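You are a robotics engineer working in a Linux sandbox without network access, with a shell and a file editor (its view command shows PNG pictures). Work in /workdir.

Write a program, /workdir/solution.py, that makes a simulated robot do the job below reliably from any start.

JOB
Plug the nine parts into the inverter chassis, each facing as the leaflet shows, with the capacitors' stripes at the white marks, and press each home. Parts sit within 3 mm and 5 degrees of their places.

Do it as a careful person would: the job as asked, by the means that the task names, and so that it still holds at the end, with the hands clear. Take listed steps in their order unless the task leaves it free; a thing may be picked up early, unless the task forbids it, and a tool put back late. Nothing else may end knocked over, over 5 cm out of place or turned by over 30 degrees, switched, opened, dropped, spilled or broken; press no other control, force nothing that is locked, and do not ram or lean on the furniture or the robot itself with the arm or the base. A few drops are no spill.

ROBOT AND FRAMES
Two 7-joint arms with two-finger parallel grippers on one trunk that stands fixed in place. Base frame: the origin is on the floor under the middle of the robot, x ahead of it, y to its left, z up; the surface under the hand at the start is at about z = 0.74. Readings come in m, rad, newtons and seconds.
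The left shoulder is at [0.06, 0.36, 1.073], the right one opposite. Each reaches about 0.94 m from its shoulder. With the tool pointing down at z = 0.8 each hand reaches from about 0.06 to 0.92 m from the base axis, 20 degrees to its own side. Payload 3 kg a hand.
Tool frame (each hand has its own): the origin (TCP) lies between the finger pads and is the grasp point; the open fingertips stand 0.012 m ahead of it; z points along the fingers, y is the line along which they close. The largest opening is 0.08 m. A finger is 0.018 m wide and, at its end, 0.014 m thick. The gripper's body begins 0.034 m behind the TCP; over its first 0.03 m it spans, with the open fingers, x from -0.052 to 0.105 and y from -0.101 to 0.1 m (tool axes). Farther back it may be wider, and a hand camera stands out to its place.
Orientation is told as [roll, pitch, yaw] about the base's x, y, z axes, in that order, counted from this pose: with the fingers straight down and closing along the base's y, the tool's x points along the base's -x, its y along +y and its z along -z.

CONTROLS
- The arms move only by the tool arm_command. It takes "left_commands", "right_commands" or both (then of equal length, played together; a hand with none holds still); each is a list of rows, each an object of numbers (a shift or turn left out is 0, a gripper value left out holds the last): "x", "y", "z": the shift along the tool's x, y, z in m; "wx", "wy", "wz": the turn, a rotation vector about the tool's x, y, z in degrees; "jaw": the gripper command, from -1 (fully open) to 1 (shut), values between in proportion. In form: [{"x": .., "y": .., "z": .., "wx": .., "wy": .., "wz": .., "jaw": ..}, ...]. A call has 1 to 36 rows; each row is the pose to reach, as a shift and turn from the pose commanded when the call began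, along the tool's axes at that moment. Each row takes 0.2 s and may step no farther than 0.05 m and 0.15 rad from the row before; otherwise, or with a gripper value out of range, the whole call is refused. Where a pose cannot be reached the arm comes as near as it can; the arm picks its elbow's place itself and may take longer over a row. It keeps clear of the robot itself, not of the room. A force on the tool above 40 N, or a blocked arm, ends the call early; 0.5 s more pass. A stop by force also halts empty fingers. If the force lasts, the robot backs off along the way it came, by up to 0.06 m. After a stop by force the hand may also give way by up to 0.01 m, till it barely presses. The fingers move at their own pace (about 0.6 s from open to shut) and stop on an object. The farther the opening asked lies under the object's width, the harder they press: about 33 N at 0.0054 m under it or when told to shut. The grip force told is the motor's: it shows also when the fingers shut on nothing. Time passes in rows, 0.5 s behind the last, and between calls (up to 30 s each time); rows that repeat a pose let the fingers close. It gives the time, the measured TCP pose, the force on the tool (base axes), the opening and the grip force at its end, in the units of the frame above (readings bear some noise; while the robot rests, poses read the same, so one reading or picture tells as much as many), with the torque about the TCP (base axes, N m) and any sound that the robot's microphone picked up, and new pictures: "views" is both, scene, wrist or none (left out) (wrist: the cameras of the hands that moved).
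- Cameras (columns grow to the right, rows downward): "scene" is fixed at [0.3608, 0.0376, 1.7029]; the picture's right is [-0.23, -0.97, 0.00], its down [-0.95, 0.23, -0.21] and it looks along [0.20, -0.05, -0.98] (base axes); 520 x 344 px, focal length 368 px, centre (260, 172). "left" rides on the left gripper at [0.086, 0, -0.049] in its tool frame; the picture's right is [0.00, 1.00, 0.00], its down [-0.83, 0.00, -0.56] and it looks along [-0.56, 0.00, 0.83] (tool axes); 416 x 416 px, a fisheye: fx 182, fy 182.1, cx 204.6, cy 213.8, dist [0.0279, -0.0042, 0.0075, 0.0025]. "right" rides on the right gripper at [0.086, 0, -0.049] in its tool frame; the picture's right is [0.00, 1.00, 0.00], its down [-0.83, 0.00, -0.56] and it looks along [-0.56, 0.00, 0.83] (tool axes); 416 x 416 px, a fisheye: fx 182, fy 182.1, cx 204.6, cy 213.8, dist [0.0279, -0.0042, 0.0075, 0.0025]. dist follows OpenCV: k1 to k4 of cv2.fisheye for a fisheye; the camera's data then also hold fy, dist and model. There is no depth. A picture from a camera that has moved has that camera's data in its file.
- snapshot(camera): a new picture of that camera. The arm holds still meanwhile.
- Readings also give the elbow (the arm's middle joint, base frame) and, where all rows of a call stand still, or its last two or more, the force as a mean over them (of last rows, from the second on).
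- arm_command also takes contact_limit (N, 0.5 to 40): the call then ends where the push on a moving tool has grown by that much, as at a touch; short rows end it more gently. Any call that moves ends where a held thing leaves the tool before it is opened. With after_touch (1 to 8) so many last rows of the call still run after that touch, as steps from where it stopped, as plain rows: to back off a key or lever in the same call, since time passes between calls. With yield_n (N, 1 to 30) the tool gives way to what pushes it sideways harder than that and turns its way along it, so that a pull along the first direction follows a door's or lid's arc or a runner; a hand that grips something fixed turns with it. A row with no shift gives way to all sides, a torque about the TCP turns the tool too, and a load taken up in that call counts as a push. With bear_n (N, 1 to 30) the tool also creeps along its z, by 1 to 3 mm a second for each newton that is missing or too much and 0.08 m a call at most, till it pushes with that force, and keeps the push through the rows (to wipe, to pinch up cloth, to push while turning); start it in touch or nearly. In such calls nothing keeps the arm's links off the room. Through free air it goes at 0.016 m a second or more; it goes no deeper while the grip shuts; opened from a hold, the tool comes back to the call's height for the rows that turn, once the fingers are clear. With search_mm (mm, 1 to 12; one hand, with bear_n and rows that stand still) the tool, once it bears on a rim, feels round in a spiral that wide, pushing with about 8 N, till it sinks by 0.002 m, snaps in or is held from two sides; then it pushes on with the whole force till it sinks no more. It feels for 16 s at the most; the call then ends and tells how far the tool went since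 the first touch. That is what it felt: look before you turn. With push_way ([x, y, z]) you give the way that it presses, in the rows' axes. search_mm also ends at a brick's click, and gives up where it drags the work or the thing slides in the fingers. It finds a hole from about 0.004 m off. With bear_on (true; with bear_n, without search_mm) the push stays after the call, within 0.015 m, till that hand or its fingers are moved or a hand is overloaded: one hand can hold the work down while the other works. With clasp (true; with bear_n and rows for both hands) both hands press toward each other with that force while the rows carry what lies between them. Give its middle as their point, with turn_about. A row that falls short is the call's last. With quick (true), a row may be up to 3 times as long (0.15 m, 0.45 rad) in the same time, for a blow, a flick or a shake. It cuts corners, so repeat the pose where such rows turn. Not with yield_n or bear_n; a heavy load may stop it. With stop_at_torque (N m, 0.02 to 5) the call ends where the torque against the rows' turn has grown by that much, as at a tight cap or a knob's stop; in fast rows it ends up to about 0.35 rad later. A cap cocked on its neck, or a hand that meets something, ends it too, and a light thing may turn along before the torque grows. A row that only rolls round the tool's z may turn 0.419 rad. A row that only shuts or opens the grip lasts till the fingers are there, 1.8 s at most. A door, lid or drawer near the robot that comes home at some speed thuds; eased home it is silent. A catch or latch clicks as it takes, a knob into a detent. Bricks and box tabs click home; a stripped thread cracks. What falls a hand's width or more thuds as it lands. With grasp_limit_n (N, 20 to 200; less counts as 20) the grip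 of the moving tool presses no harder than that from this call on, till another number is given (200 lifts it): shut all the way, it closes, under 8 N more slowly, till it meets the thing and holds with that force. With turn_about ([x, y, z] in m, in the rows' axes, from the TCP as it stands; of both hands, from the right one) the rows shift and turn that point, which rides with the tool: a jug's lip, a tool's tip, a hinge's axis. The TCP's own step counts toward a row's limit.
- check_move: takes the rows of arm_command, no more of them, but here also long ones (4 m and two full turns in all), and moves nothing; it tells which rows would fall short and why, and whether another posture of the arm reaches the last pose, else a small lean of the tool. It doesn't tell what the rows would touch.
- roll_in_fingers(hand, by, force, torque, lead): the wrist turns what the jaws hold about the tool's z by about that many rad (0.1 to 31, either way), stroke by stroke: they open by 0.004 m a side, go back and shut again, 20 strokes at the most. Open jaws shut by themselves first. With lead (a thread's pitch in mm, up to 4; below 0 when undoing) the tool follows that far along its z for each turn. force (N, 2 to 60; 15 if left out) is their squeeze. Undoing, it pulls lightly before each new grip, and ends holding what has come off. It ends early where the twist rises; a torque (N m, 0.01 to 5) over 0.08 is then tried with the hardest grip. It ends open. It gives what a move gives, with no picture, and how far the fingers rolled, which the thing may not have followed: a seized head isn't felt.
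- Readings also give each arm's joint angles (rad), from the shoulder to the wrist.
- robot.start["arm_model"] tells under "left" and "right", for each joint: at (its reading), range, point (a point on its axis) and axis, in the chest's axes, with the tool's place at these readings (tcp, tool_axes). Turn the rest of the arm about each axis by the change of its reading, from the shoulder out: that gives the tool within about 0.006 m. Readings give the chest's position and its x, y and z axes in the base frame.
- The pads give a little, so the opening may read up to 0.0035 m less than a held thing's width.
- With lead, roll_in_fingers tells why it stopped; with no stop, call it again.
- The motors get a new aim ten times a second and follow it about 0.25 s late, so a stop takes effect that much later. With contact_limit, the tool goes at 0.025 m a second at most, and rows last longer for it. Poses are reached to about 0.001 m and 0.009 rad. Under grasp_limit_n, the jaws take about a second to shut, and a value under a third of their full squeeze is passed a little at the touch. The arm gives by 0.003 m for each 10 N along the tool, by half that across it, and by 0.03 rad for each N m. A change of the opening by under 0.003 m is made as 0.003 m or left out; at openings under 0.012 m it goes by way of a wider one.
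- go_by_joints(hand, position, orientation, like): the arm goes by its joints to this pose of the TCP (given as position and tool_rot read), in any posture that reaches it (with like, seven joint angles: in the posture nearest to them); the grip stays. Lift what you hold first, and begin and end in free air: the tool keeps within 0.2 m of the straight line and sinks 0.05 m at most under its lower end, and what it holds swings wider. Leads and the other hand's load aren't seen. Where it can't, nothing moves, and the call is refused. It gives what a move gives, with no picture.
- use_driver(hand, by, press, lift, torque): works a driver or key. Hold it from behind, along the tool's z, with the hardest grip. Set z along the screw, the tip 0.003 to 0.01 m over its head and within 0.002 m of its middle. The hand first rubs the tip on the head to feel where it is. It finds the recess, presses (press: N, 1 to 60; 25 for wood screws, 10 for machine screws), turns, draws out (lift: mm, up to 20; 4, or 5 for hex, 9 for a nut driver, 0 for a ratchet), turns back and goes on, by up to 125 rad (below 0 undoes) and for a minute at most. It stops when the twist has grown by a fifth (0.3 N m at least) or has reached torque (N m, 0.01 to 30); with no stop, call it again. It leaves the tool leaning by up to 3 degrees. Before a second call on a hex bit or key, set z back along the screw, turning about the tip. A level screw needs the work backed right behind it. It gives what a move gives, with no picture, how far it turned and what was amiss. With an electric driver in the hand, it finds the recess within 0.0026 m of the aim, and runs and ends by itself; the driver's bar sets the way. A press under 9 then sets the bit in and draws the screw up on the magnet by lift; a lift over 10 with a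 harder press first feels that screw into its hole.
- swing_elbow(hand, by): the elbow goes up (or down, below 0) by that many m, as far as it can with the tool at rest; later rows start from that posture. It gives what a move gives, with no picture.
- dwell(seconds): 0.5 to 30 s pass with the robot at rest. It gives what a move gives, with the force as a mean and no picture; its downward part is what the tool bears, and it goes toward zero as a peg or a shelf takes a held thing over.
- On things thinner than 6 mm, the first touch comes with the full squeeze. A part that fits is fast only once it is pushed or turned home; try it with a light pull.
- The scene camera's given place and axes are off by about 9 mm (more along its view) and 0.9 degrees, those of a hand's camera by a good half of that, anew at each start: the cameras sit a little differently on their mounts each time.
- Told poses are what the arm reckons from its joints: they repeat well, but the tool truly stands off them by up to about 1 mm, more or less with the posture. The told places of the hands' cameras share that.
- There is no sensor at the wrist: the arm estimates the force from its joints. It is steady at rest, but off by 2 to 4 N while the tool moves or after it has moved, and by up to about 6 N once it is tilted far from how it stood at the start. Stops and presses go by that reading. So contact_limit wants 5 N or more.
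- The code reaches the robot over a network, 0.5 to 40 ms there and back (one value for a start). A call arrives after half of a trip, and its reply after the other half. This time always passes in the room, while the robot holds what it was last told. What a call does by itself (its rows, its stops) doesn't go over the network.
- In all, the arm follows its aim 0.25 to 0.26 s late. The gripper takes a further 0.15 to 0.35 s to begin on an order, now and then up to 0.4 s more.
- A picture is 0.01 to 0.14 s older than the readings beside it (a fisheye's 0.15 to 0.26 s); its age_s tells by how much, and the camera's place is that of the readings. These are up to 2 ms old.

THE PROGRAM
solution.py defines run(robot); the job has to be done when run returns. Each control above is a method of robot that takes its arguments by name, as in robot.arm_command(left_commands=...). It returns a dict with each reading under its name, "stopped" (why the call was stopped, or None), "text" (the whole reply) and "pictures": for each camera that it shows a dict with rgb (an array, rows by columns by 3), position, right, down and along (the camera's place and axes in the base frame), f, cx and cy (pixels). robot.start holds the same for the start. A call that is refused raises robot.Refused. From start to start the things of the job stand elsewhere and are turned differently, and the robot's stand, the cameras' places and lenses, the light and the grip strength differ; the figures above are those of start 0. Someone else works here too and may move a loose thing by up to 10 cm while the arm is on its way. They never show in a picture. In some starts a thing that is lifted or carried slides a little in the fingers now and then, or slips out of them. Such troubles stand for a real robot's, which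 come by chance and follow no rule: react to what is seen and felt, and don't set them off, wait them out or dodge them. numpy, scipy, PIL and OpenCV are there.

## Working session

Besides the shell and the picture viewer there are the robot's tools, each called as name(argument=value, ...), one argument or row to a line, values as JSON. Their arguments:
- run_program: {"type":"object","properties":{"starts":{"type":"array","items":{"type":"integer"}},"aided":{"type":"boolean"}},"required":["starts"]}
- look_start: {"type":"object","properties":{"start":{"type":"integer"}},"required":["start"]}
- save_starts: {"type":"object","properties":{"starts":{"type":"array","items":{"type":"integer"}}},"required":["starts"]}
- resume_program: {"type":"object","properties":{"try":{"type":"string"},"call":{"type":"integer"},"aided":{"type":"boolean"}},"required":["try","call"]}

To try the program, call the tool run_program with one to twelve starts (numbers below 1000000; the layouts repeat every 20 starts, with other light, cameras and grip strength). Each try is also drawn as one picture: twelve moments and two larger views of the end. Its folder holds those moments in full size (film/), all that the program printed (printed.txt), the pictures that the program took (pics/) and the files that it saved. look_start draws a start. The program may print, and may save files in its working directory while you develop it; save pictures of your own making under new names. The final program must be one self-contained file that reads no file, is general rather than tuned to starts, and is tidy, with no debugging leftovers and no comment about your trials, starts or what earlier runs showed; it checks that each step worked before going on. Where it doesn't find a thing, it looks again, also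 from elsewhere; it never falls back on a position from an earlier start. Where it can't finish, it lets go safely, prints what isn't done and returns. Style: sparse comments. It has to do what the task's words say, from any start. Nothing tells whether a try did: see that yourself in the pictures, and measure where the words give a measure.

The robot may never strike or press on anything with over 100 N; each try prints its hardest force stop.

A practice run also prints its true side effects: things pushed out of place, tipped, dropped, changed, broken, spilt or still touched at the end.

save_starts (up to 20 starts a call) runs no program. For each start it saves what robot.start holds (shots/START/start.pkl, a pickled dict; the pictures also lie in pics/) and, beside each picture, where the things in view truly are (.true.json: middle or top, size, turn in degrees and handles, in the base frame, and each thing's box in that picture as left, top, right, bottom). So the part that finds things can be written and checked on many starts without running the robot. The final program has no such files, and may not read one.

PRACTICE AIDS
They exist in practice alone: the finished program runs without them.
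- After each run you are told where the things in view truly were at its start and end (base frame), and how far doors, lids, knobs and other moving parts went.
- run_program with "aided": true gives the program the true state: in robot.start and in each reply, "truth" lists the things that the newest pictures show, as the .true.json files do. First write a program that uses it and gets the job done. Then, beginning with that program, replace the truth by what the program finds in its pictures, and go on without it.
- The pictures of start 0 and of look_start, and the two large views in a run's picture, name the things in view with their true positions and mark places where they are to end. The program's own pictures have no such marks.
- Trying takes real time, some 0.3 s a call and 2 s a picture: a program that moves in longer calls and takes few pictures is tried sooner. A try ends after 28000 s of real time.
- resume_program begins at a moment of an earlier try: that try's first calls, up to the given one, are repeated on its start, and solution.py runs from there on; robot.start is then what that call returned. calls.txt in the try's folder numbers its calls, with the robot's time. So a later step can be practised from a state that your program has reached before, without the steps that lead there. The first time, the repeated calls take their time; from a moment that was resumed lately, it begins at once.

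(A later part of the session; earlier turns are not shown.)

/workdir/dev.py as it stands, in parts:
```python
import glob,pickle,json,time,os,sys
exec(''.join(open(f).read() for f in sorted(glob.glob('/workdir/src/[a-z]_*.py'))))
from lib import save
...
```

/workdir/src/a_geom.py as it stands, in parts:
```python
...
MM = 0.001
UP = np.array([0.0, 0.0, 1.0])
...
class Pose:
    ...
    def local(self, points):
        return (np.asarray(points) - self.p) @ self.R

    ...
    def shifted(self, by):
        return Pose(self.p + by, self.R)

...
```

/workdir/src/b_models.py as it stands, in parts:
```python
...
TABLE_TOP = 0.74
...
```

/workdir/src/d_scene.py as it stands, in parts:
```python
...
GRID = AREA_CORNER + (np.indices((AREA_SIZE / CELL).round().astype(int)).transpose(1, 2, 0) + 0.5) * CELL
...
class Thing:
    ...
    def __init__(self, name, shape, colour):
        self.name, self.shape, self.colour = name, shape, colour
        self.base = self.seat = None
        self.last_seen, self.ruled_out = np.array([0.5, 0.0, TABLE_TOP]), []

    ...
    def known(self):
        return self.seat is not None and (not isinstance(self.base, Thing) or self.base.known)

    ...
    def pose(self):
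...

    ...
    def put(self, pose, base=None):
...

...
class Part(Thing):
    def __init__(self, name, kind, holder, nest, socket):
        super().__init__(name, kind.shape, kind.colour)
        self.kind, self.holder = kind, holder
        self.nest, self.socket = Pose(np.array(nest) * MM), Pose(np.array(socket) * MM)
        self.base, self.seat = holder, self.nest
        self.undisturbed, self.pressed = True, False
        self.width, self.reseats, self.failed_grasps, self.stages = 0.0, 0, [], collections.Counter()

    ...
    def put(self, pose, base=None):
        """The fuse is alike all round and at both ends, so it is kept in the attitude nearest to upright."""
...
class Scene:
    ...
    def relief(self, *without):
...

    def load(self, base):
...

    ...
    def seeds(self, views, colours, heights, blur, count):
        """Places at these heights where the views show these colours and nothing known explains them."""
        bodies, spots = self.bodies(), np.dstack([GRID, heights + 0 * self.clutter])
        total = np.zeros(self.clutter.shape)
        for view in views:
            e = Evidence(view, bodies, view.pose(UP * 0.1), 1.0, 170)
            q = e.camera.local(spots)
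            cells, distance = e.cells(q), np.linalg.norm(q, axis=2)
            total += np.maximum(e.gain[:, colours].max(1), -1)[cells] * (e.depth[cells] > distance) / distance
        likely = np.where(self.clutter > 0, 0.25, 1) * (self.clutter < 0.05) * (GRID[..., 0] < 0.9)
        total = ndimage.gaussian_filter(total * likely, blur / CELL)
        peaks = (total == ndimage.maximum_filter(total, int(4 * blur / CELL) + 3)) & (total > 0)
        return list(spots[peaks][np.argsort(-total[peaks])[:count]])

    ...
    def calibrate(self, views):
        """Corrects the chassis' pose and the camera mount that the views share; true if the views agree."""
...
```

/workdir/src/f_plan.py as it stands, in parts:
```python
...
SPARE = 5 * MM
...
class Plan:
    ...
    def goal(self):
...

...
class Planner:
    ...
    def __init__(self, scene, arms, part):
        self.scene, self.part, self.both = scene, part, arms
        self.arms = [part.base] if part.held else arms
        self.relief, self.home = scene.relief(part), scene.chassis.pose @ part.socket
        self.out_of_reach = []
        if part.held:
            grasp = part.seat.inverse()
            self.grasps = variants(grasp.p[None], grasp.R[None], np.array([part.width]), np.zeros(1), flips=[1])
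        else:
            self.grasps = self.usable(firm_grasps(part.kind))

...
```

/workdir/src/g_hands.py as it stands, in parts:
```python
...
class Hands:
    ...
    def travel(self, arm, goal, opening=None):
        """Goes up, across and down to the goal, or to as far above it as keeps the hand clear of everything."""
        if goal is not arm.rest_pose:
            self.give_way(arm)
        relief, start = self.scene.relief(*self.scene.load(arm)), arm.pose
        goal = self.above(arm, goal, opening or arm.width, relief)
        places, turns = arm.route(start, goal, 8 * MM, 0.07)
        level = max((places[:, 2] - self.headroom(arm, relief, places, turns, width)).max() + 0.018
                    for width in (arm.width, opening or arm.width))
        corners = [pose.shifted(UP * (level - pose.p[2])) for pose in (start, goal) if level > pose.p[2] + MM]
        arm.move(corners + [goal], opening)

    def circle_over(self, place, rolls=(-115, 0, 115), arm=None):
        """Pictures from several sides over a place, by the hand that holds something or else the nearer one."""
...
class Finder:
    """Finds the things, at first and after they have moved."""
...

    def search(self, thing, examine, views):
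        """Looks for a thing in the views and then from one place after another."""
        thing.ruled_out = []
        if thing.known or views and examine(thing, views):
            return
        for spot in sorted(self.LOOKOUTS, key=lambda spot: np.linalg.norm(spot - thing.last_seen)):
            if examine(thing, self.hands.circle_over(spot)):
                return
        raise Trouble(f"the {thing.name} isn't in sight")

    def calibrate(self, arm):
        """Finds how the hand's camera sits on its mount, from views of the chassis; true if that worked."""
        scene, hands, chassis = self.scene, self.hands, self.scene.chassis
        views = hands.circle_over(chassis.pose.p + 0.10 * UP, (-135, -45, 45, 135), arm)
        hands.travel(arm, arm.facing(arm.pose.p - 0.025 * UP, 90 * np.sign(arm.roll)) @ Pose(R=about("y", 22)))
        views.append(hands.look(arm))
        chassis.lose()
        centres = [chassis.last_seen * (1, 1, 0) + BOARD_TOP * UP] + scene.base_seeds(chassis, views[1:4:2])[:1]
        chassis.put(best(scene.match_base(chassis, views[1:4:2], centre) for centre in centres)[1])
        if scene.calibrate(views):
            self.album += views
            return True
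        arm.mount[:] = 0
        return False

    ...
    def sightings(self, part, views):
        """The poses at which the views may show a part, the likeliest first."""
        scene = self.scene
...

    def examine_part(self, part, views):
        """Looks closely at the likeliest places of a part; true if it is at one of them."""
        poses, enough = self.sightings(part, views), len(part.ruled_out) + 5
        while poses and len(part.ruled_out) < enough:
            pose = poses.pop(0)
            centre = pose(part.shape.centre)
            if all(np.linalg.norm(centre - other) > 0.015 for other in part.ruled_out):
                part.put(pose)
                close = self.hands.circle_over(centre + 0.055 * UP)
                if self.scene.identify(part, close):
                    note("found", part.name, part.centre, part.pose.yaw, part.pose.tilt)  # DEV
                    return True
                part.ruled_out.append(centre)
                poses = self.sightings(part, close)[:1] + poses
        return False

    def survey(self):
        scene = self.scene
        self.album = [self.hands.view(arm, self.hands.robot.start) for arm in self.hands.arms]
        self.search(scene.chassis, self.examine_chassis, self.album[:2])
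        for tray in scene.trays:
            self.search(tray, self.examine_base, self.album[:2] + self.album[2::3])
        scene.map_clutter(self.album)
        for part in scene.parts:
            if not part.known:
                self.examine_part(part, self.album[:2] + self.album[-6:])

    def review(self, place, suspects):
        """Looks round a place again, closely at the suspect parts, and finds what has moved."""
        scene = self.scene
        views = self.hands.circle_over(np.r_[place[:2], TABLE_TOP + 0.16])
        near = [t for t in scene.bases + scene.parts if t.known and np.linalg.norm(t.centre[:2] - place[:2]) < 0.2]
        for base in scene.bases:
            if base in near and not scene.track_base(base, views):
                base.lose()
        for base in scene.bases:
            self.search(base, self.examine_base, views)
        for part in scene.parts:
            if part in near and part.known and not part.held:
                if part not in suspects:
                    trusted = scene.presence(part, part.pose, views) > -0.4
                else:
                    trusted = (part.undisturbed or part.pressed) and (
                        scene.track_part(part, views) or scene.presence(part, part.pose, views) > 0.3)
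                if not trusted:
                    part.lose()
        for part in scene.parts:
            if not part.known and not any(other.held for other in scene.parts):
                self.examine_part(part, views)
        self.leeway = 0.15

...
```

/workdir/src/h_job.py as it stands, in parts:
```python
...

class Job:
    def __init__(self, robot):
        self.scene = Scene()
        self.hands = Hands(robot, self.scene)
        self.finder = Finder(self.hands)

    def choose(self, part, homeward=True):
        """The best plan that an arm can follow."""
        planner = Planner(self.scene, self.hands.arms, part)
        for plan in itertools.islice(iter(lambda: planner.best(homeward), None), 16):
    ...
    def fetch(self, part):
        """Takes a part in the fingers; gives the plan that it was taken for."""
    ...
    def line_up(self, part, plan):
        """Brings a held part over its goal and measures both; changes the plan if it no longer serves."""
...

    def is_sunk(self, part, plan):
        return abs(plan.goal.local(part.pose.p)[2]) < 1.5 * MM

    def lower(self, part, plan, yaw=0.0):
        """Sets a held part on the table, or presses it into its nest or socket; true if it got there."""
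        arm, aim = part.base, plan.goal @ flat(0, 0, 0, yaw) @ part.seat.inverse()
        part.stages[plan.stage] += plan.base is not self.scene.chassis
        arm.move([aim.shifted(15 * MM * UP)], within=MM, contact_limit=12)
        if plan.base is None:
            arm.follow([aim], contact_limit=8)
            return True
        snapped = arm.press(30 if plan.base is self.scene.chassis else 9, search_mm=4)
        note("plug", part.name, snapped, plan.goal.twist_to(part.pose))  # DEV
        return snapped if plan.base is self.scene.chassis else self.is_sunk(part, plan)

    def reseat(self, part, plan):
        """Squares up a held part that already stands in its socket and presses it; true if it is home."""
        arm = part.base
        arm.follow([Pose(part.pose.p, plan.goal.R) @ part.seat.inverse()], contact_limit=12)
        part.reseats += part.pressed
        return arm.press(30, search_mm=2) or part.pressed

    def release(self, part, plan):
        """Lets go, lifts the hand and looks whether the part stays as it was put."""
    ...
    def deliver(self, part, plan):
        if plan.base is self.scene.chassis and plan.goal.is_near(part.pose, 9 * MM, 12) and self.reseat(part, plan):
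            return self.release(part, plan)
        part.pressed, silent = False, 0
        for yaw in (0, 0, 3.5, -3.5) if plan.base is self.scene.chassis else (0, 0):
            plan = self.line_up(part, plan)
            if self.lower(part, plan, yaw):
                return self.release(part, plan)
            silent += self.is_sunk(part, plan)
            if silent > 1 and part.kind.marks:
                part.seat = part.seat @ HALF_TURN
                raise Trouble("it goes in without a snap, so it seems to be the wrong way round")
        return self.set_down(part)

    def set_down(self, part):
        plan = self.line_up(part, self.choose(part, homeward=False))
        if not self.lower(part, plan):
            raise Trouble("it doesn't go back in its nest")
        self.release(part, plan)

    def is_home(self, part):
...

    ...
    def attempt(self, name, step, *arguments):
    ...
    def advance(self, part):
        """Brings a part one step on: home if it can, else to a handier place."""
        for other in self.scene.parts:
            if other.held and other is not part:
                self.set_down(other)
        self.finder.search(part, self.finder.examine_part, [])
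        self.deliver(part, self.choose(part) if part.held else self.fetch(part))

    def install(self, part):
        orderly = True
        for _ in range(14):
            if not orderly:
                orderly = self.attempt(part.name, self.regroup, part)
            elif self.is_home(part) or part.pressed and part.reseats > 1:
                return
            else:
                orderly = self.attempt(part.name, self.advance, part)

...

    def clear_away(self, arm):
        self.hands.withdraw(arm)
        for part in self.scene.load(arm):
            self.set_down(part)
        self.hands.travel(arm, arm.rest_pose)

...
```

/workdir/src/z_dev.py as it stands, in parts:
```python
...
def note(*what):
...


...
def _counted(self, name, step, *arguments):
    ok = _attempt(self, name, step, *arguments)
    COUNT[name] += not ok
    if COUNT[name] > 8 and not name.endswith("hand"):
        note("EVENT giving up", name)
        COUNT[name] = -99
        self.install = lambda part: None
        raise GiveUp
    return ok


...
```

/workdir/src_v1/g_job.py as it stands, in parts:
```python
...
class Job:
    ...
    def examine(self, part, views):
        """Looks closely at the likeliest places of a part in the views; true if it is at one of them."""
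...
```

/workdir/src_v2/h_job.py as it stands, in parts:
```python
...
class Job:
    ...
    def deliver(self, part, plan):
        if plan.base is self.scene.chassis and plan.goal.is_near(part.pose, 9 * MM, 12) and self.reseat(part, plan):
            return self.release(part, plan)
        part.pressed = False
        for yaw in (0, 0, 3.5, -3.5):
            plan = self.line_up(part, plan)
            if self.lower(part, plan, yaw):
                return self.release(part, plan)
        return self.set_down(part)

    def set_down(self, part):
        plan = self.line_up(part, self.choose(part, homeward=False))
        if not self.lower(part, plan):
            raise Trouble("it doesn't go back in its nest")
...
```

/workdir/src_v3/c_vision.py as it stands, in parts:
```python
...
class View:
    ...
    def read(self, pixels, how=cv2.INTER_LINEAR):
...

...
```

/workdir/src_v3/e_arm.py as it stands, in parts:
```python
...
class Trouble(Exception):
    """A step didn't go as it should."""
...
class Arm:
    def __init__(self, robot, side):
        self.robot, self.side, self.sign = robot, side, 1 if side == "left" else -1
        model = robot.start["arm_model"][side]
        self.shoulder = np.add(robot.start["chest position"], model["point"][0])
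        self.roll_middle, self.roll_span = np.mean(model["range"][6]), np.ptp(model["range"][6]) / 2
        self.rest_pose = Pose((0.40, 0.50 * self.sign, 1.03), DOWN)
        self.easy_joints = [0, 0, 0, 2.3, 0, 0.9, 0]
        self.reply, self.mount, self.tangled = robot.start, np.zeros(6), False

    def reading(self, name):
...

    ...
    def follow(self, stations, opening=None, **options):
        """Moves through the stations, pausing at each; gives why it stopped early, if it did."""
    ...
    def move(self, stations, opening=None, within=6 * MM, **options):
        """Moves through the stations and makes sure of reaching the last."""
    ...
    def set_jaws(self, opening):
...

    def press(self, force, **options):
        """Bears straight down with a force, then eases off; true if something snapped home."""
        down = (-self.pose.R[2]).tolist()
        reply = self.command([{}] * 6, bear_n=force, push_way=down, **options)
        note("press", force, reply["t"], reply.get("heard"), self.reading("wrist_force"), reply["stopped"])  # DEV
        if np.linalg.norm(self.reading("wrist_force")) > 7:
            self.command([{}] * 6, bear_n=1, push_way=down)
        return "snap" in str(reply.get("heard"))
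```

View /workdir/runs/020_start66/film.png

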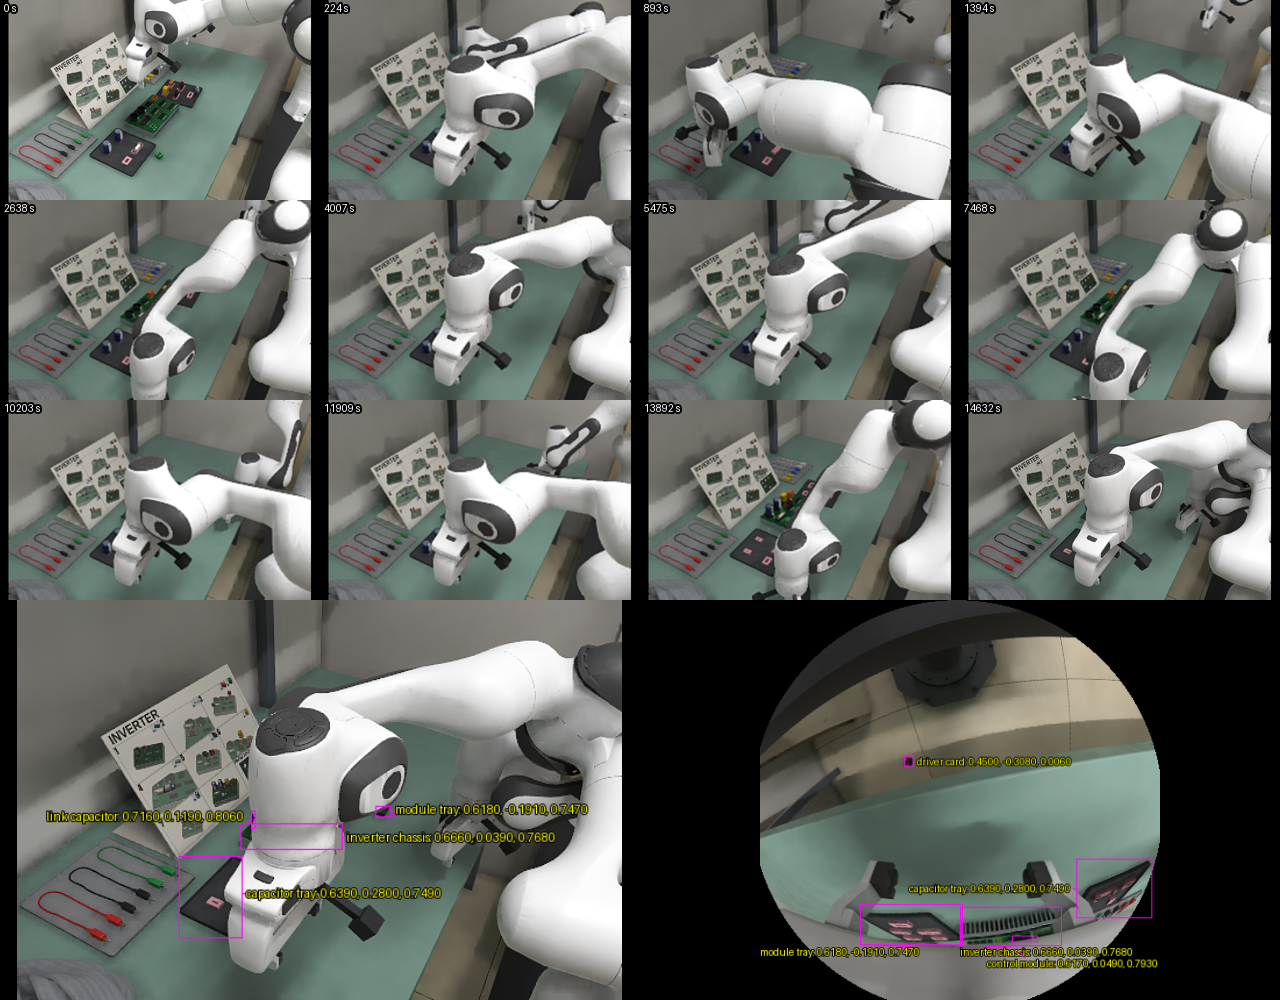

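```bash
cd /workdir && python3 - <<'EOF'
import glob,re,numpy as np,pickle
rows=[]
for f in sorted(glob.glob('/workdir/runs/0[12][0-9]_*/notes.txt')):
    if f.split('/')[-2][:3]<'017': continue
    L=open(f).read().splitlines(); cur=[]
    for l in L:
        w=l.split()
        if w[2]=='ink': cur.append((int(w[-3]),float(w[-2]),float(w[-1])))
        elif w[2]=='found':
            if 'relay' in l or 'block' in l:
                faint=.045 if 'relay' in l else .13
                v=[s*np.clip(d-faint,-faint,faint)/faint*a for s,d,a in cur]
                rows.append((abs(sum(v)),f.split('/')[-2][1:3]+'_'+f.split('/')[-2][-2:],w[1],w[3],w[-1],cur))
            cur=[]
rows.sort(key=lambda r:r[0]); print(len(rows))
for r in rows[:12]: print(round(r[0]),*r[1:5],[(s,d,round(a)) for s,d,a in r[5]])
# table front edge
for d in sorted(glob.glob('/workdir/runs/015*'))[:12]:
    c=pickle.load(open(d+'/log.pkl','rb'))['clutter']; col=c[:,125:275]; print(round(.14+.004*np.median((col==0).argmax(0)),3),end=' ')
EOF
```

```text
41
250 17_68 v20 green 90.16 [(1, 0.08, 221), (-1, 1.21, 195), (-1, -0.04, 30)]
261 20_68 v20 green 90.48 [(1, 0.07, 225), (-1, 1.12, 190), (-1, -0.12, 32)]
297 17_72 v20 green 0.42 [(-1, -0.04, 3), (-1, 0.77, 185), (1, 0.04, 166)]
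298 20_72 v20 green 0.61 [(-1, 0.74, 181), (1, 0.04, 170)]
324 17_68 v33 green 179.14 [(-1, 0.31, 116), (1, -0.21, 223), (-1, 0.09, 48)]
335 17_60 v20 green 0.32 [(1, -0.03, 212), (-1, 1.13, 168), (-1, -0.25, 45)]
348 17_65 v20 green 0.56 [(-1, 1.15, 192), (1, -0.04, 156)]
388 17_61 v20 green 89.96 [(-1, 1.05, 188), (1, -0.0, 198), (1, -0.09, 3)]
431 17_62 v33 green 0.86 [(1, -0.03, 228), (-1, 0.94, 223), (-1, 0.02, 24)]
438 18_64 v20 green 1.29 [(1, -0.04, 186), (-1, 0.59, 126), (-1, 0.54, 125)]
438 17_69 v20 green 1.00 [(-1, 0.99, 200), (1, -0.03, 238)]
438 19_64 v20 green 1.23 [(1, -0.06, 187), (-1, 0.56, 123), (-1, 0.59, 128)]
0.22 0.268 0.22 0.268 0.212 0.216 0.316 0.22 0.224 0.26 0.224 0.276 
```

```bash
cd /workdir && python3 - <<'EOF'
def edit(p,*pairs):
    p='/workdir/src/'+p; s=open(p).read()
    for a,b in pairs:
        if isinstance(a,tuple): a=s[s.index(a[0]):s.index(a[1])] if a[1] else s[s.index(a[0]):]
        assert s.count(a)==1,(p,a); s=s.replace(a,b)
    open(p,'w').write(s)
edit('d_scene.py',
 ('self.last_seen, self.ruled_out = np.array([0.5, 0.0, TABLE_TOP]), []','self.last_seen, self.ruled_out, self.missing = np.array([0.5, 0.0, TABLE_TOP]), [], False'),
 ('self.width, self.reseats, self.failed_grasps, self.stages = 0.0, 0, [], collections.Counter()',
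  'self.width, self.failed_grasps, self.stages = 0.0, [], collections.Counter()\n        self.steps = self.reseats = self.vain_pulls = 0'),
 ('* (self.clutter < 0.05) * (GRID[..., 0] < 0.9)','* (self.clutter < 0.05) * (abs(GRID[..., 0] - 0.58) < 0.32)'))
edit('e_arm.py',
 ('self.reply, self.mount, self.tangled = robot.start, np.zeros(6), False','self.reply, self.mount, self.tangled, self.idle_force = robot.start, np.zeros(6), False, 0.0'),
 ('''        return "snap" in str(reply.get("heard"))
''','''        return "snap" in str(reply.get("heard"))

    def pull(self):
        """Draws up a little; if that meets resistance, goes back and is false."""
        start = self.pose
        self.follow([start.shifted(8 * MM * UP)])
        free = self.reading("wrist_force")[2] > self.idle_force - 5
        note("pull", free, self.reading("wrist_force"), self.idle_force)  # DEV
        if not free:
            self.follow([start], contact_limit=20)
        return free
'''))
edit('f_plan.py',
 ('self.relief, self.home = scene.relief(part), scene.chassis.pose @ part.socket\n        self.out_of_reach = []',
  'self.relief, self.out_of_reach = scene.relief(part), []\n        self.home = scene.chassis.pose @ part.socket if scene.chassis.known else part.pose'))
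edit('g_hands.py',
 ('''        arm.move(corners + [goal], opening)
''','''        arm.move(corners + [goal], opening)
        arm.idle_force = arm.reading("wrist_force")[2]
'''),
 (('    def search(self, thing','    def calibrate(self, arm)'),'''    def search(self, thing, examine, views):
        """Looks for a thing in the views and then from one place after another; true if its pose is known."""
        if not thing.known and not thing.missing and not (views and examine(thing, views)):
            thing.ruled_out = []
            spots = sorted(self.LOOKOUTS, key=lambda spot: np.linalg.norm(spot - thing.last_seen))
            if not any(examine(thing, self.hands.circle_over(spot)) for spot in spots):
                print(f"{thing.name}: it isn't in sight")
                thing.missing = True
        return thing.known

'''),
 ('''        self.search(scene.chassis, self.examine_chassis, self.album[:2])
''','''        if not self.search(scene.chassis, self.examine_chassis, self.album[:2]):
            return
'''),
 ('if not part.known and not any(other.held for other in scene.parts):','if not (part.known or part.missing or any(other.held for other in scene.parts)):'),
 ('poses, enough = self.sightings(part, views), len(part.ruled_out) + 5','poses, enough = self.sightings(part, views), len(part.ruled_out) + 4'))
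edit('h_job.py',
 ('''        self.finder = Finder(self.hands)
''','''        self.finder = Finder(self.hands)
        self.orderly = True
'''),
 ('''    def is_sunk(self, part, plan):
        return abs(plan.goal.local(part.pose.p)[2]) < 1.5 * MM

''',''),
 ('else self.is_sunk(part, plan)','else abs(plan.goal.local(part.pose.p)[2]) < 1.5 * MM'),
 ('''        return arm.press(30, search_mm=2) or part.pressed
''','''        return arm.press(30, search_mm=2) or part.pressed or part.vain_pulls > 0

    def draw_out(self, part):
        """Frees a held part that stands deep in its socket, or lets go of it if the chassis would come along."""
        arm, chassis = part.base, self.scene.chassis
        if np.linalg.norm(chassis.pose(part.socket.p) - part.pose.p) < 5 * MM and not arm.pull():
            part.put(part.pose, chassis)
            part.vain_pulls += 1
            arm.set_jaws(arm.width + SPARE)
            raise Trouble("it holds fast in its socket, but may not sit as it should")
'''),
 (('        part.pressed, silent = False, 0','    def set_down'),'''        part.pressed = False
        self.draw_out(part)
        for yaw in (0, 0, 3.5, -3.5) if plan.base is self.scene.chassis else (0, 0):
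            plan = self.line_up(part, plan)
            if self.lower(part, plan, yaw):
                return self.release(part, plan)
            self.draw_out(part)
        return self.set_down(part)

'''),
 ('''        self.finder.search(part, self.finder.examine_part, [])
        self.deliver(part, self.choose(part) if part.held else self.fetch(part))
''','''        if self.finder.search(part, self.finder.examine_part, []):
            self.deliver(part, self.choose(part) if part.held else self.fetch(part))
'''),
 (('    def install(self','    def clear_away'),'''    def needs_work(self, part):
        """True for a part that isn't home, unless there is no more hope of getting it there."""
        hopeless = (part.missing or self.scene.chassis.missing or part.vain_pulls > 1
                    or part.pressed and part.reseats > 1)
        return not hopeless and not self.is_home(part)

    def install(self, part):
        while part.steps < MOST_STEPS and (self.needs_work(part) or not self.orderly):
            part.steps += 1
            self.orderly = self.attempt(part.name, self.advance if self.orderly else self.regroup, part)

    def work(self):
        scene = self.scene
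        self.finder.survey()
        while any(part.steps < MOST_STEPS and self.needs_work(part) for part in scene.parts):
            for part in scene.parts:
                self.install(part)
            if scene.chassis.known:
                self.orderly = self.attempt("last look", self.finder.review, scene.chassis.pose.p, scene.parts)

'''),
 ('''class Job:
''','''MOST_STEPS = 28


class Job:
'''))
s=open('/workdir/src/z_dev.py').read()
s=s.replace('        self.install = lambda part: None\n','')
open('/workdir/src/z_dev.py','w').write(s)
EOF
./build.sh dev; cat src/h_job.py | sed -n '75,200p'
```

```text
1904 solution.py
        if plan.base is None:
            arm.follow([aim], contact_limit=8)
            return True
        snapped = arm.press(30 if plan.base is self.scene.chassis else 9, search_mm=4)
        note("plug", part.name, snapped, plan.goal.twist_to(part.pose))  # DEV
        return snapped if plan.base is self.scene.chassis else abs(plan.goal.local(part.pose.p)[2]) < 1.5 * MM

    def reseat(self, part, plan):
        """Squares up a held part that already stands in its socket and presses it; true if it is home."""
        arm = part.base
        arm.follow([Pose(part.pose.p, plan.goal.R) @ part.seat.inverse()], contact_limit=12)
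        part.reseats += part.pressed
        return arm.press(30, search_mm=2) or part.pressed or part.vain_pulls > 0

    def draw_out(self, part):
        """Frees a held part that stands deep in its socket, or lets go of it if the chassis would come along."""
        arm, chassis = part.base, self.scene.chassis
        if np.linalg.norm(chassis.pose(part.socket.p) - part.pose.p) < 5 * MM and not arm.pull():
            part.put(part.pose, chassis)
            part.vain_pulls += 1
            arm.set_jaws(arm.width + SPARE)
            raise Trouble("it holds fast in its socket, but may not sit as it should")

    def release(self, part, plan):
        """Lets go, lifts the hand and looks whether the part stays as it was put."""
        scene, arm = self.scene, part.base
        part.put(part.pose if plan.base is None else plan.goal, plan.base)
        part.pressed = plan.base is scene.chassis
        part.failed_grasps, self.finder.leeway = [], 0.0
        arm.set_jaws(plan.opening)
        arm.move([self.hands.above(arm, arm.pose, arm.width, scene.relief())])
        if plan.rough:
            raise Trouble("it has been laid aside and may have settled any way")
        view = self.hands.look(arm)
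        self.finder.check(plan.base, view)
        self.finder.check(part, view)

    def deliver(self, part, plan):
        if plan.base is self.scene.chassis and plan.goal.is_near(part.pose, 9 * MM, 12) and self.reseat(part, plan):
            return self.release(part, plan)
        part.pressed = False
        self.draw_out(part)
        for yaw in (0, 0, 3.5, -3.5) if plan.base is self.scene.chassis else (0, 0):
            plan = self.line_up(part, plan)
            if self.lower(part, plan, yaw):
                return self.release(part, plan)
            self.draw_out(part)
        return self.set_down(part)

    def set_down(self, part):
        plan = self.line_up(part, self.choose(part, homeward=False))
        if not self.lower(part, plan):
            raise Trouble("it doesn't go back in its nest")
        self.release(part, plan)

    def is_home(self, part):
        return (part.pressed and part.known and part.base is self.scene.chassis
                and part.socket.is_near(part.seat, 3 * MM, 5 if part.reseats else 3.5))

    def regroup(self, part):
        """After a mishap: gets the hands clear and looks at how things stand."""
        place = part.centre if part.known else self.scene.chassis.pose.p if self.scene.chassis.known else part.last_seen
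        for arm in self.hands.arms:
            self.hands.withdraw(arm)
        self.finder.review(place, [part])

    def attempt(self, name, step, *arguments):
        try:
            step(*arguments)
        except Trouble as trouble:
            print(f"{name}: {trouble}")
            note("TROUBLE", name, trouble)  # DEV
            return False
        return True

    def advance(self, part):
        """Brings a part one step on: home if it can, else to a handier place."""
        for other in self.scene.parts:
            if other.held and other is not part:
                self.set_down(other)
        if self.finder.search(part, self.finder.examine_part, []):
            self.deliver(part, self.choose(part) if part.held else self.fetch(part))

    def needs_work(self, part):
        """True for a part that isn't home, unless there is no more hope of getting it there."""
        hopeless = (part.missing or self.scene.chassis.missing or part.vain_pulls > 1
                    or part.pressed and part.reseats > 1)
        return not hopeless and not self.is_home(part)

    def install(self, part):
        while part.steps < MOST_STEPS and (self.needs_work(part) or not self.orderly):
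            part.steps += 1
            self.orderly = self.attempt(part.name, self.advance if self.orderly else self.regroup, part)

    def work(self):
        scene = self.scene
        self.finder.survey()
        while any(part.steps < MOST_STEPS and self.needs_work(part) for part in scene.parts):
            for part in scene.parts:
                self.install(part)
            if scene.chassis.known:
                self.orderly = self.attempt("last look", self.finder.review, scene.chassis.pose.p, scene.parts)

    def clear_away(self, arm):
        self.hands.withdraw(arm)
        for part in self.scene.load(arm):
            self.set_down(part)
        self.hands.travel(arm, arm.rest_pose)

    def finish(self):
        for arm in self.hands.arms:
            any(self.attempt(f"{arm.side} hand", self.clear_away, arm) for _ in range(3))
        missing = [part.name for part in self.scene.parts if not self.is_home(part)]
        print("Not done: " + ", ".join(missing) if missing else "All nine parts are home.")


def run(robot):
    job = Job(robot)
    job.attempt("job", job.work)
    job.finish()
```

```bash
cd /workdir && ls && cat build.sh && wc -l src/*.py && cat src/z_dev.py
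```

```text
__pycache__
ba.py
boardfit.pkl
brief.py
build.sh
c13.py
c13b.py
cal13.pkl
crops.py
dev.py
dims.py
dims2.py
fit1.py
fit2.py
fit3.py
head.py
heldstat.py
lib.py
mont.py
o1.txt
o2.txt
obs.pkl
obs.py
ov.py
p1.py
p2.py
p3.py
pics
runs
shots
solution.py
src
src_v1
src_v2
src_v3
start0
stats.pkl
stats.py
stuck.py
t1.py
t10.py
t11.py
t12.py
t13.py
t14.py
t2.py
t3.py
t4.py
t5.py
t6.py
t7.py
t8.py
t9.py
up.py
v
vs.py
#!/bin/bash
# build.sh dev|final
cd /workdir
if [ "$1" = dev ]; then cat src/[a-z]_*.py > solution.py
else cat src/[a-y]_*.py | grep -v '# DEV$' > solution.py; fi
python3 -m py_compile solution.py && wc -l solution.py
  201 src/a_geom.py
  152 src/b_models.py
  290 src/c_vision.py
  327 src/d_scene.py
  201 src/e_arm.py
  226 src/f_plan.py
  204 src/g_hands.py
  194 src/h_job.py
  109 src/z_dev.py
 1904 total


import pickle, time
KEPT, NOTES = [], []


def fmt(x):
    if isinstance(x, np.ndarray):
        if x.shape == (6,) and abs(x[:3]).max() < 0.2:
            return "[%.1f %.1f %.1f | %.2f %.2f %.2f]" % (*(x[:3] * 1000), *np.degrees(x[3:]))
        return str(np.round(x, 4).tolist())
    if isinstance(x, (float, np.floating)):
        return "%.2f" % x
    return str(x)


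def note(*what):
    NOTES.append("%6.1f v%d " % (time.process_time(), len(KEPT) - 1) + " ".join(fmt(x) for x in what))
    if "QUIET" not in globals():
        with open("notes.txt", "a") as f:
            f.write(NOTES[-1] + "\n")


def keep(view, arm, rgb):
    KEPT.append(dict(side=arm.side, rgb=rgb, position=view.told.p,
                     right=view.told.R[:, 0], down=view.told.R[:, 1], along=view.told.R[:, 2], f=view.focal[0],
                     fy=view.focal[1], cx=view.middle[0], cy=view.middle[1], dist=view.bend, width=arm.width,
                     tool=(arm.pose.p, arm.pose.R), joints=arm.reading("joint angles"), t=arm.reply.get("t"),
                     state=state_of(JOBS[-1])))


def state_of(job):
    return {t.name: (getattr(t.base, "name", getattr(t.base, "side", None)), t.seat and (t.seat.p, t.seat.R))
            for t in [job.scene.chassis] + job.scene.trays + job.scene.parts}


def dump(job):
    pickle.dump(dict(views=KEPT, mounts={a.side: a.mount for a in job.hands.arms}, state=state_of(job),
                     clutter=job.scene.clutter), open("log.pkl", "wb"))


JOBS = []
_init = Job.__init__


def _new_init(self, robot):
    JOBS.append(self)
    _init(self, robot)


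Job.__init__ = _new_init

DROPS = 3
DROP_NAMES = ["first driver card", "second driver card", "relay"]
_run = run
TO_DROP, DICE = [], []


def sabotage(job, part, goal):
    if part.name not in TO_DROP:
        return
    TO_DROP.remove(part.name)
    arm, dice = part.base, DICE[0]
    share = dice.choice([0, dice.random(), dice.random(), 1])
    places, turns = arm.route(arm.pose, goal, 5 * MM, 0.05)
    k = min(int(share * len(places)), len(places) - 1)
    relief = job.scene.relief(part)
    level = (places[:, 2] - job.hands.headroom(arm, relief, places, turns, arm.width)).max() + 0.018
    job.hands.travel(arm, Pose(np.r_[places[k, :2], level], turns[k]))
    note("EVENT sabotage", part.name, share, part.centre)
    ahead = min(k + 12, len(places) - 1)
    rows = arm.rows([Pose(np.r_[places[j, :2], level], turns[j]) for j in np.linspace(k, ahead, 7).astype(int)[1:]])
    rows[0]["jaw"] = jaw_for(arm.width + 6 * MM)
    arm.command(rows)
    arm.set_jaws(0)
    raise Trouble("sabotage")


_attempt = Job.attempt
COUNT = collections.Counter()


def _counted(self, name, step, *arguments):
    ok = _attempt(self, name, step, *arguments)
    COUNT[name] += not ok
    if COUNT[name] > 8 and not name.endswith("hand"):
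        note("EVENT giving up", name)
        COUNT[name] = -99
        raise GiveUp
    return ok


class GiveUp(Exception):
    pass


Job.attempt = _counted


def run(robot):
    DICE.append(np.random.default_rng(int(np.sum(robot.start["pictures"]["left"]["rgb"])) + 1))
    TO_DROP.extend(DROP_NAMES or DICE[0].choice([row[0] for row in LEAFLET], DROPS, replace=False))
    try:
        _run(robot)
    except GiveUp:
        print("gave up")
    finally:
        note("end", robot.snapshot(camera="scene").get("t"))
        dump(JOBS[-1])
```

```bash
cd /workdir && cat src/h_job.py
```

```text
# ---------------------------------------------------------------- the job

MOST_STEPS = 28


class Job:
    def __init__(self, robot):
        self.scene = Scene()
        self.hands = Hands(robot, self.scene)
        self.finder = Finder(self.hands)
        self.orderly = True

    def choose(self, part, homeward=True):
        """The best plan that an arm can follow."""
        planner = Planner(self.scene, self.hands.arms, part)
        for plan in itertools.islice(iter(lambda: planner.best(homeward), None), 16):
            arm, pick, place = plan.arm, part.pose @ plan.grasp, plan.goal @ plan.grasp
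            stations = [] if part.held else [pick.shifted(0.08 * UP), pick]
            self.hands.give_way(arm)
            note("plan", part.name, plan.arm.side, plan.cost, plan.grasp.p, 180 - pick.tilt, 180 - place.tilt, plan.width * 1000, plan.opening * 1000, plan.base and plan.base.name, plan.goal.p, plan.goal.R[2].round(1), "ROUGH" * plan.rough)  # DEV
            if arm.can_follow(stations + [pick.shifted(0.08 * UP), place.shifted(0.07 * UP), place]):
                return plan
            planner.out_of_reach.append((arm, place if part.held or arm.can_follow(stations) else pick))
        raise Trouble("there is no way to take it and bring it on")

    def fetch(self, part):
        """Takes a part in the fingers; gives the plan that it was taken for."""
        hands = self.hands
        for _ in range(3):
            plan, before = self.choose(part), part.pose
            arm = plan.arm
            hands.travel(arm, part.pose @ plan.grasp, plan.opening)
            view = hands.look(arm)
            part.failed_grasps.append(plan.grasp)
            self.finder.check(part.base, view)
            self.finder.check(part, view)
            if part.pose.is_near(before, 3.5 * MM, 6):
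                break
            part.failed_grasps.pop()
        target = part.pose @ plan.grasp
        arm.move([hands.above(arm, target, arm.width, self.scene.relief()), target], within=1.2 * MM, contact_limit=12)
        arm.set_jaws(0)
        note("grip", arm.width * 1000, target.twist_to(arm.pose), arm.reading("wrist_force"))  # DEV
        if not -(plan.width / 2 if plan.rough else 2.5 * MM) < arm.width - plan.width < 1.5 * MM:
            raise Trouble("the fingers didn't close on it as planned")
        part.base, part.seat = arm, plan.grasp.nudged(target.twist_to(arm.pose) * (1, 0, 1, 0, 1, 0)).inverse()
        part.width, part.undisturbed = arm.width, False
        return plan

    def line_up(self, part, plan):
        """Brings a held part over its goal and measures both; changes the plan if it no longer serves."""
        scene, arm = self.scene, part.base
        for _ in range(4):
            before = plan.goal @ part.seat.inverse()
            sabotage(self, part, before)  # DEV
            self.hands.travel(arm, before)
            view = self.hands.look(arm)
            if abs(arm.width - part.width) > 3 * MM:
                raise Trouble("it has left its place in the fingers")
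            self.finder.check(plan.base, view)
            scene.track_held(part, view)
            if not plan.is_clear(part.seat.inverse(), scene.relief(part), -0.5 * MM):
                plan = self.choose(part)
            if before.is_near(plan.goal @ part.seat.inverse(), 4 * MM, 5):
                break
        return plan

    def lower(self, part, plan, yaw=0.0):
        """Sets a held part on the table, or presses it into its nest or socket; true if it got there."""
        arm, aim = part.base, plan.goal @ flat(0, 0, 0, yaw) @ part.seat.inverse()
        part.stages[plan.stage] += plan.base is not self.scene.chassis
        arm.move([aim.shifted(15 * MM * UP)], within=MM, contact_limit=12)
        if plan.base is None:
            arm.follow([aim], contact_limit=8)
            return True
        snapped = arm.press(30 if plan.base is self.scene.chassis else 9, search_mm=4)
        note("plug", part.name, snapped, plan.goal.twist_to(part.pose))  # DEV
        return snapped if plan.base is self.scene.chassis else abs(plan.goal.local(part.pose.p)[2]) < 1.5 * MM

    def reseat(self, part, plan):
        """Squares up a held part that already stands in its socket and presses it; true if it is home."""
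        arm = part.base
        arm.follow([Pose(part.pose.p, plan.goal.R) @ part.seat.inverse()], contact_limit=12)
        part.reseats += part.pressed
        return arm.press(30, search_mm=2) or part.pressed or part.vain_pulls > 0

    def draw_out(self, part):
        """Frees a held part that stands deep in its socket, or lets go of it if the chassis would come along."""
        arm, chassis = part.base, self.scene.chassis
        if np.linalg.norm(chassis.pose(part.socket.p) - part.pose.p) < 5 * MM and not arm.pull():
            part.put(part.pose, chassis)
            part.vain_pulls += 1
            arm.set_jaws(arm.width + SPARE)
            raise Trouble("it holds fast in its socket, but may not sit as it should")

    def release(self, part, plan):
        """Lets go, lifts the hand and looks whether the part stays as it was put."""
        scene, arm = self.scene, part.base
        part.put(part.pose if plan.base is None else plan.goal, plan.base)
        part.pressed = plan.base is scene.chassis
        part.failed_grasps, self.finder.leeway = [], 0.0
        arm.set_jaws(plan.opening)
        arm.move([self.hands.above(arm, arm.pose, arm.width, scene.relief())])
        if plan.rough:
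            raise Trouble("it has been laid aside and may have settled any way")
        view = self.hands.look(arm)
        self.finder.check(plan.base, view)
        self.finder.check(part, view)

    def deliver(self, part, plan):
        if plan.base is self.scene.chassis and plan.goal.is_near(part.pose, 9 * MM, 12) and self.reseat(part, plan):
            return self.release(part, plan)
        part.pressed = False
        self.draw_out(part)
        for yaw in (0, 0, 3.5, -3.5) if plan.base is self.scene.chassis else (0, 0):
            plan = self.line_up(part, plan)
            if self.lower(part, plan, yaw):
                return self.release(part, plan)
            self.draw_out(part)
        return self.set_down(part)

    def set_down(self, part):
        plan = self.line_up(part, self.choose(part, homeward=False))
        if not self.lower(part, plan):
            raise Trouble("it doesn't go back in its nest")
        self.release(part, plan)

    def is_home(self, part):
        return (part.pressed and part.known and part.base is self.scene.chassis
                and part.socket.is_near(part.seat, 3 * MM, 5 if part.reseats else 3.5))

    def regroup(self, part):
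        """After a mishap: gets the hands clear and looks at how things stand."""
        place = part.centre if part.known else self.scene.chassis.pose.p if self.scene.chassis.known else part.last_seen
        for arm in self.hands.arms:
            self.hands.withdraw(arm)
        self.finder.review(place, [part])

    def attempt(self, name, step, *arguments):
        try:
            step(*arguments)
        except Trouble as trouble:
            print(f"{name}: {trouble}")
            note("TROUBLE", name, trouble)  # DEV
            return False
        return True

    def advance(self, part):
        """Brings a part one step on: home if it can, else to a handier place."""
        for other in self.scene.parts:
            if other.held and other is not part:
                self.set_down(other)
        if self.finder.search(part, self.finder.examine_part, []):
            self.deliver(part, self.choose(part) if part.held else self.fetch(part))

    def needs_work(self, part):
        """True for a part that isn't home, unless there is no more hope of getting it there."""
        hopeless = (part.missing or self.scene.chassis.missing or part.vain_pulls > 1
                    or part.pressed and part.reseats > 1)
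        return not hopeless and not self.is_home(part)

    def install(self, part):
        while part.steps < MOST_STEPS and (self.needs_work(part) or not self.orderly):
            part.steps += 1
            self.orderly = self.attempt(part.name, self.advance if self.orderly else self.regroup, part)

    def work(self):
        scene = self.scene
        self.finder.survey()
        while any(part.steps < MOST_STEPS and self.needs_work(part) for part in scene.parts):
            for part in scene.parts:
                self.install(part)
            if scene.chassis.known:
                self.orderly = self.attempt("last look", self.finder.review, scene.chassis.pose.p, scene.parts)

    def clear_away(self, arm):
        self.hands.withdraw(arm)
        for part in self.scene.load(arm):
            self.set_down(part)
        self.hands.travel(arm, arm.rest_pose)

    def finish(self):
        for arm in self.hands.arms:
            any(self.attempt(f"{arm.side} hand", self.clear_away, arm) for _ in range(3))
        missing = [part.name for part in self.scene.parts if not self.is_home(part)]
        print("Not done: " + ", ".join(missing) if missing else "All nine parts are home.")


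def run(robot):
    job = Job(robot)
    job.attempt("job", job.work)
    job.finish()
```

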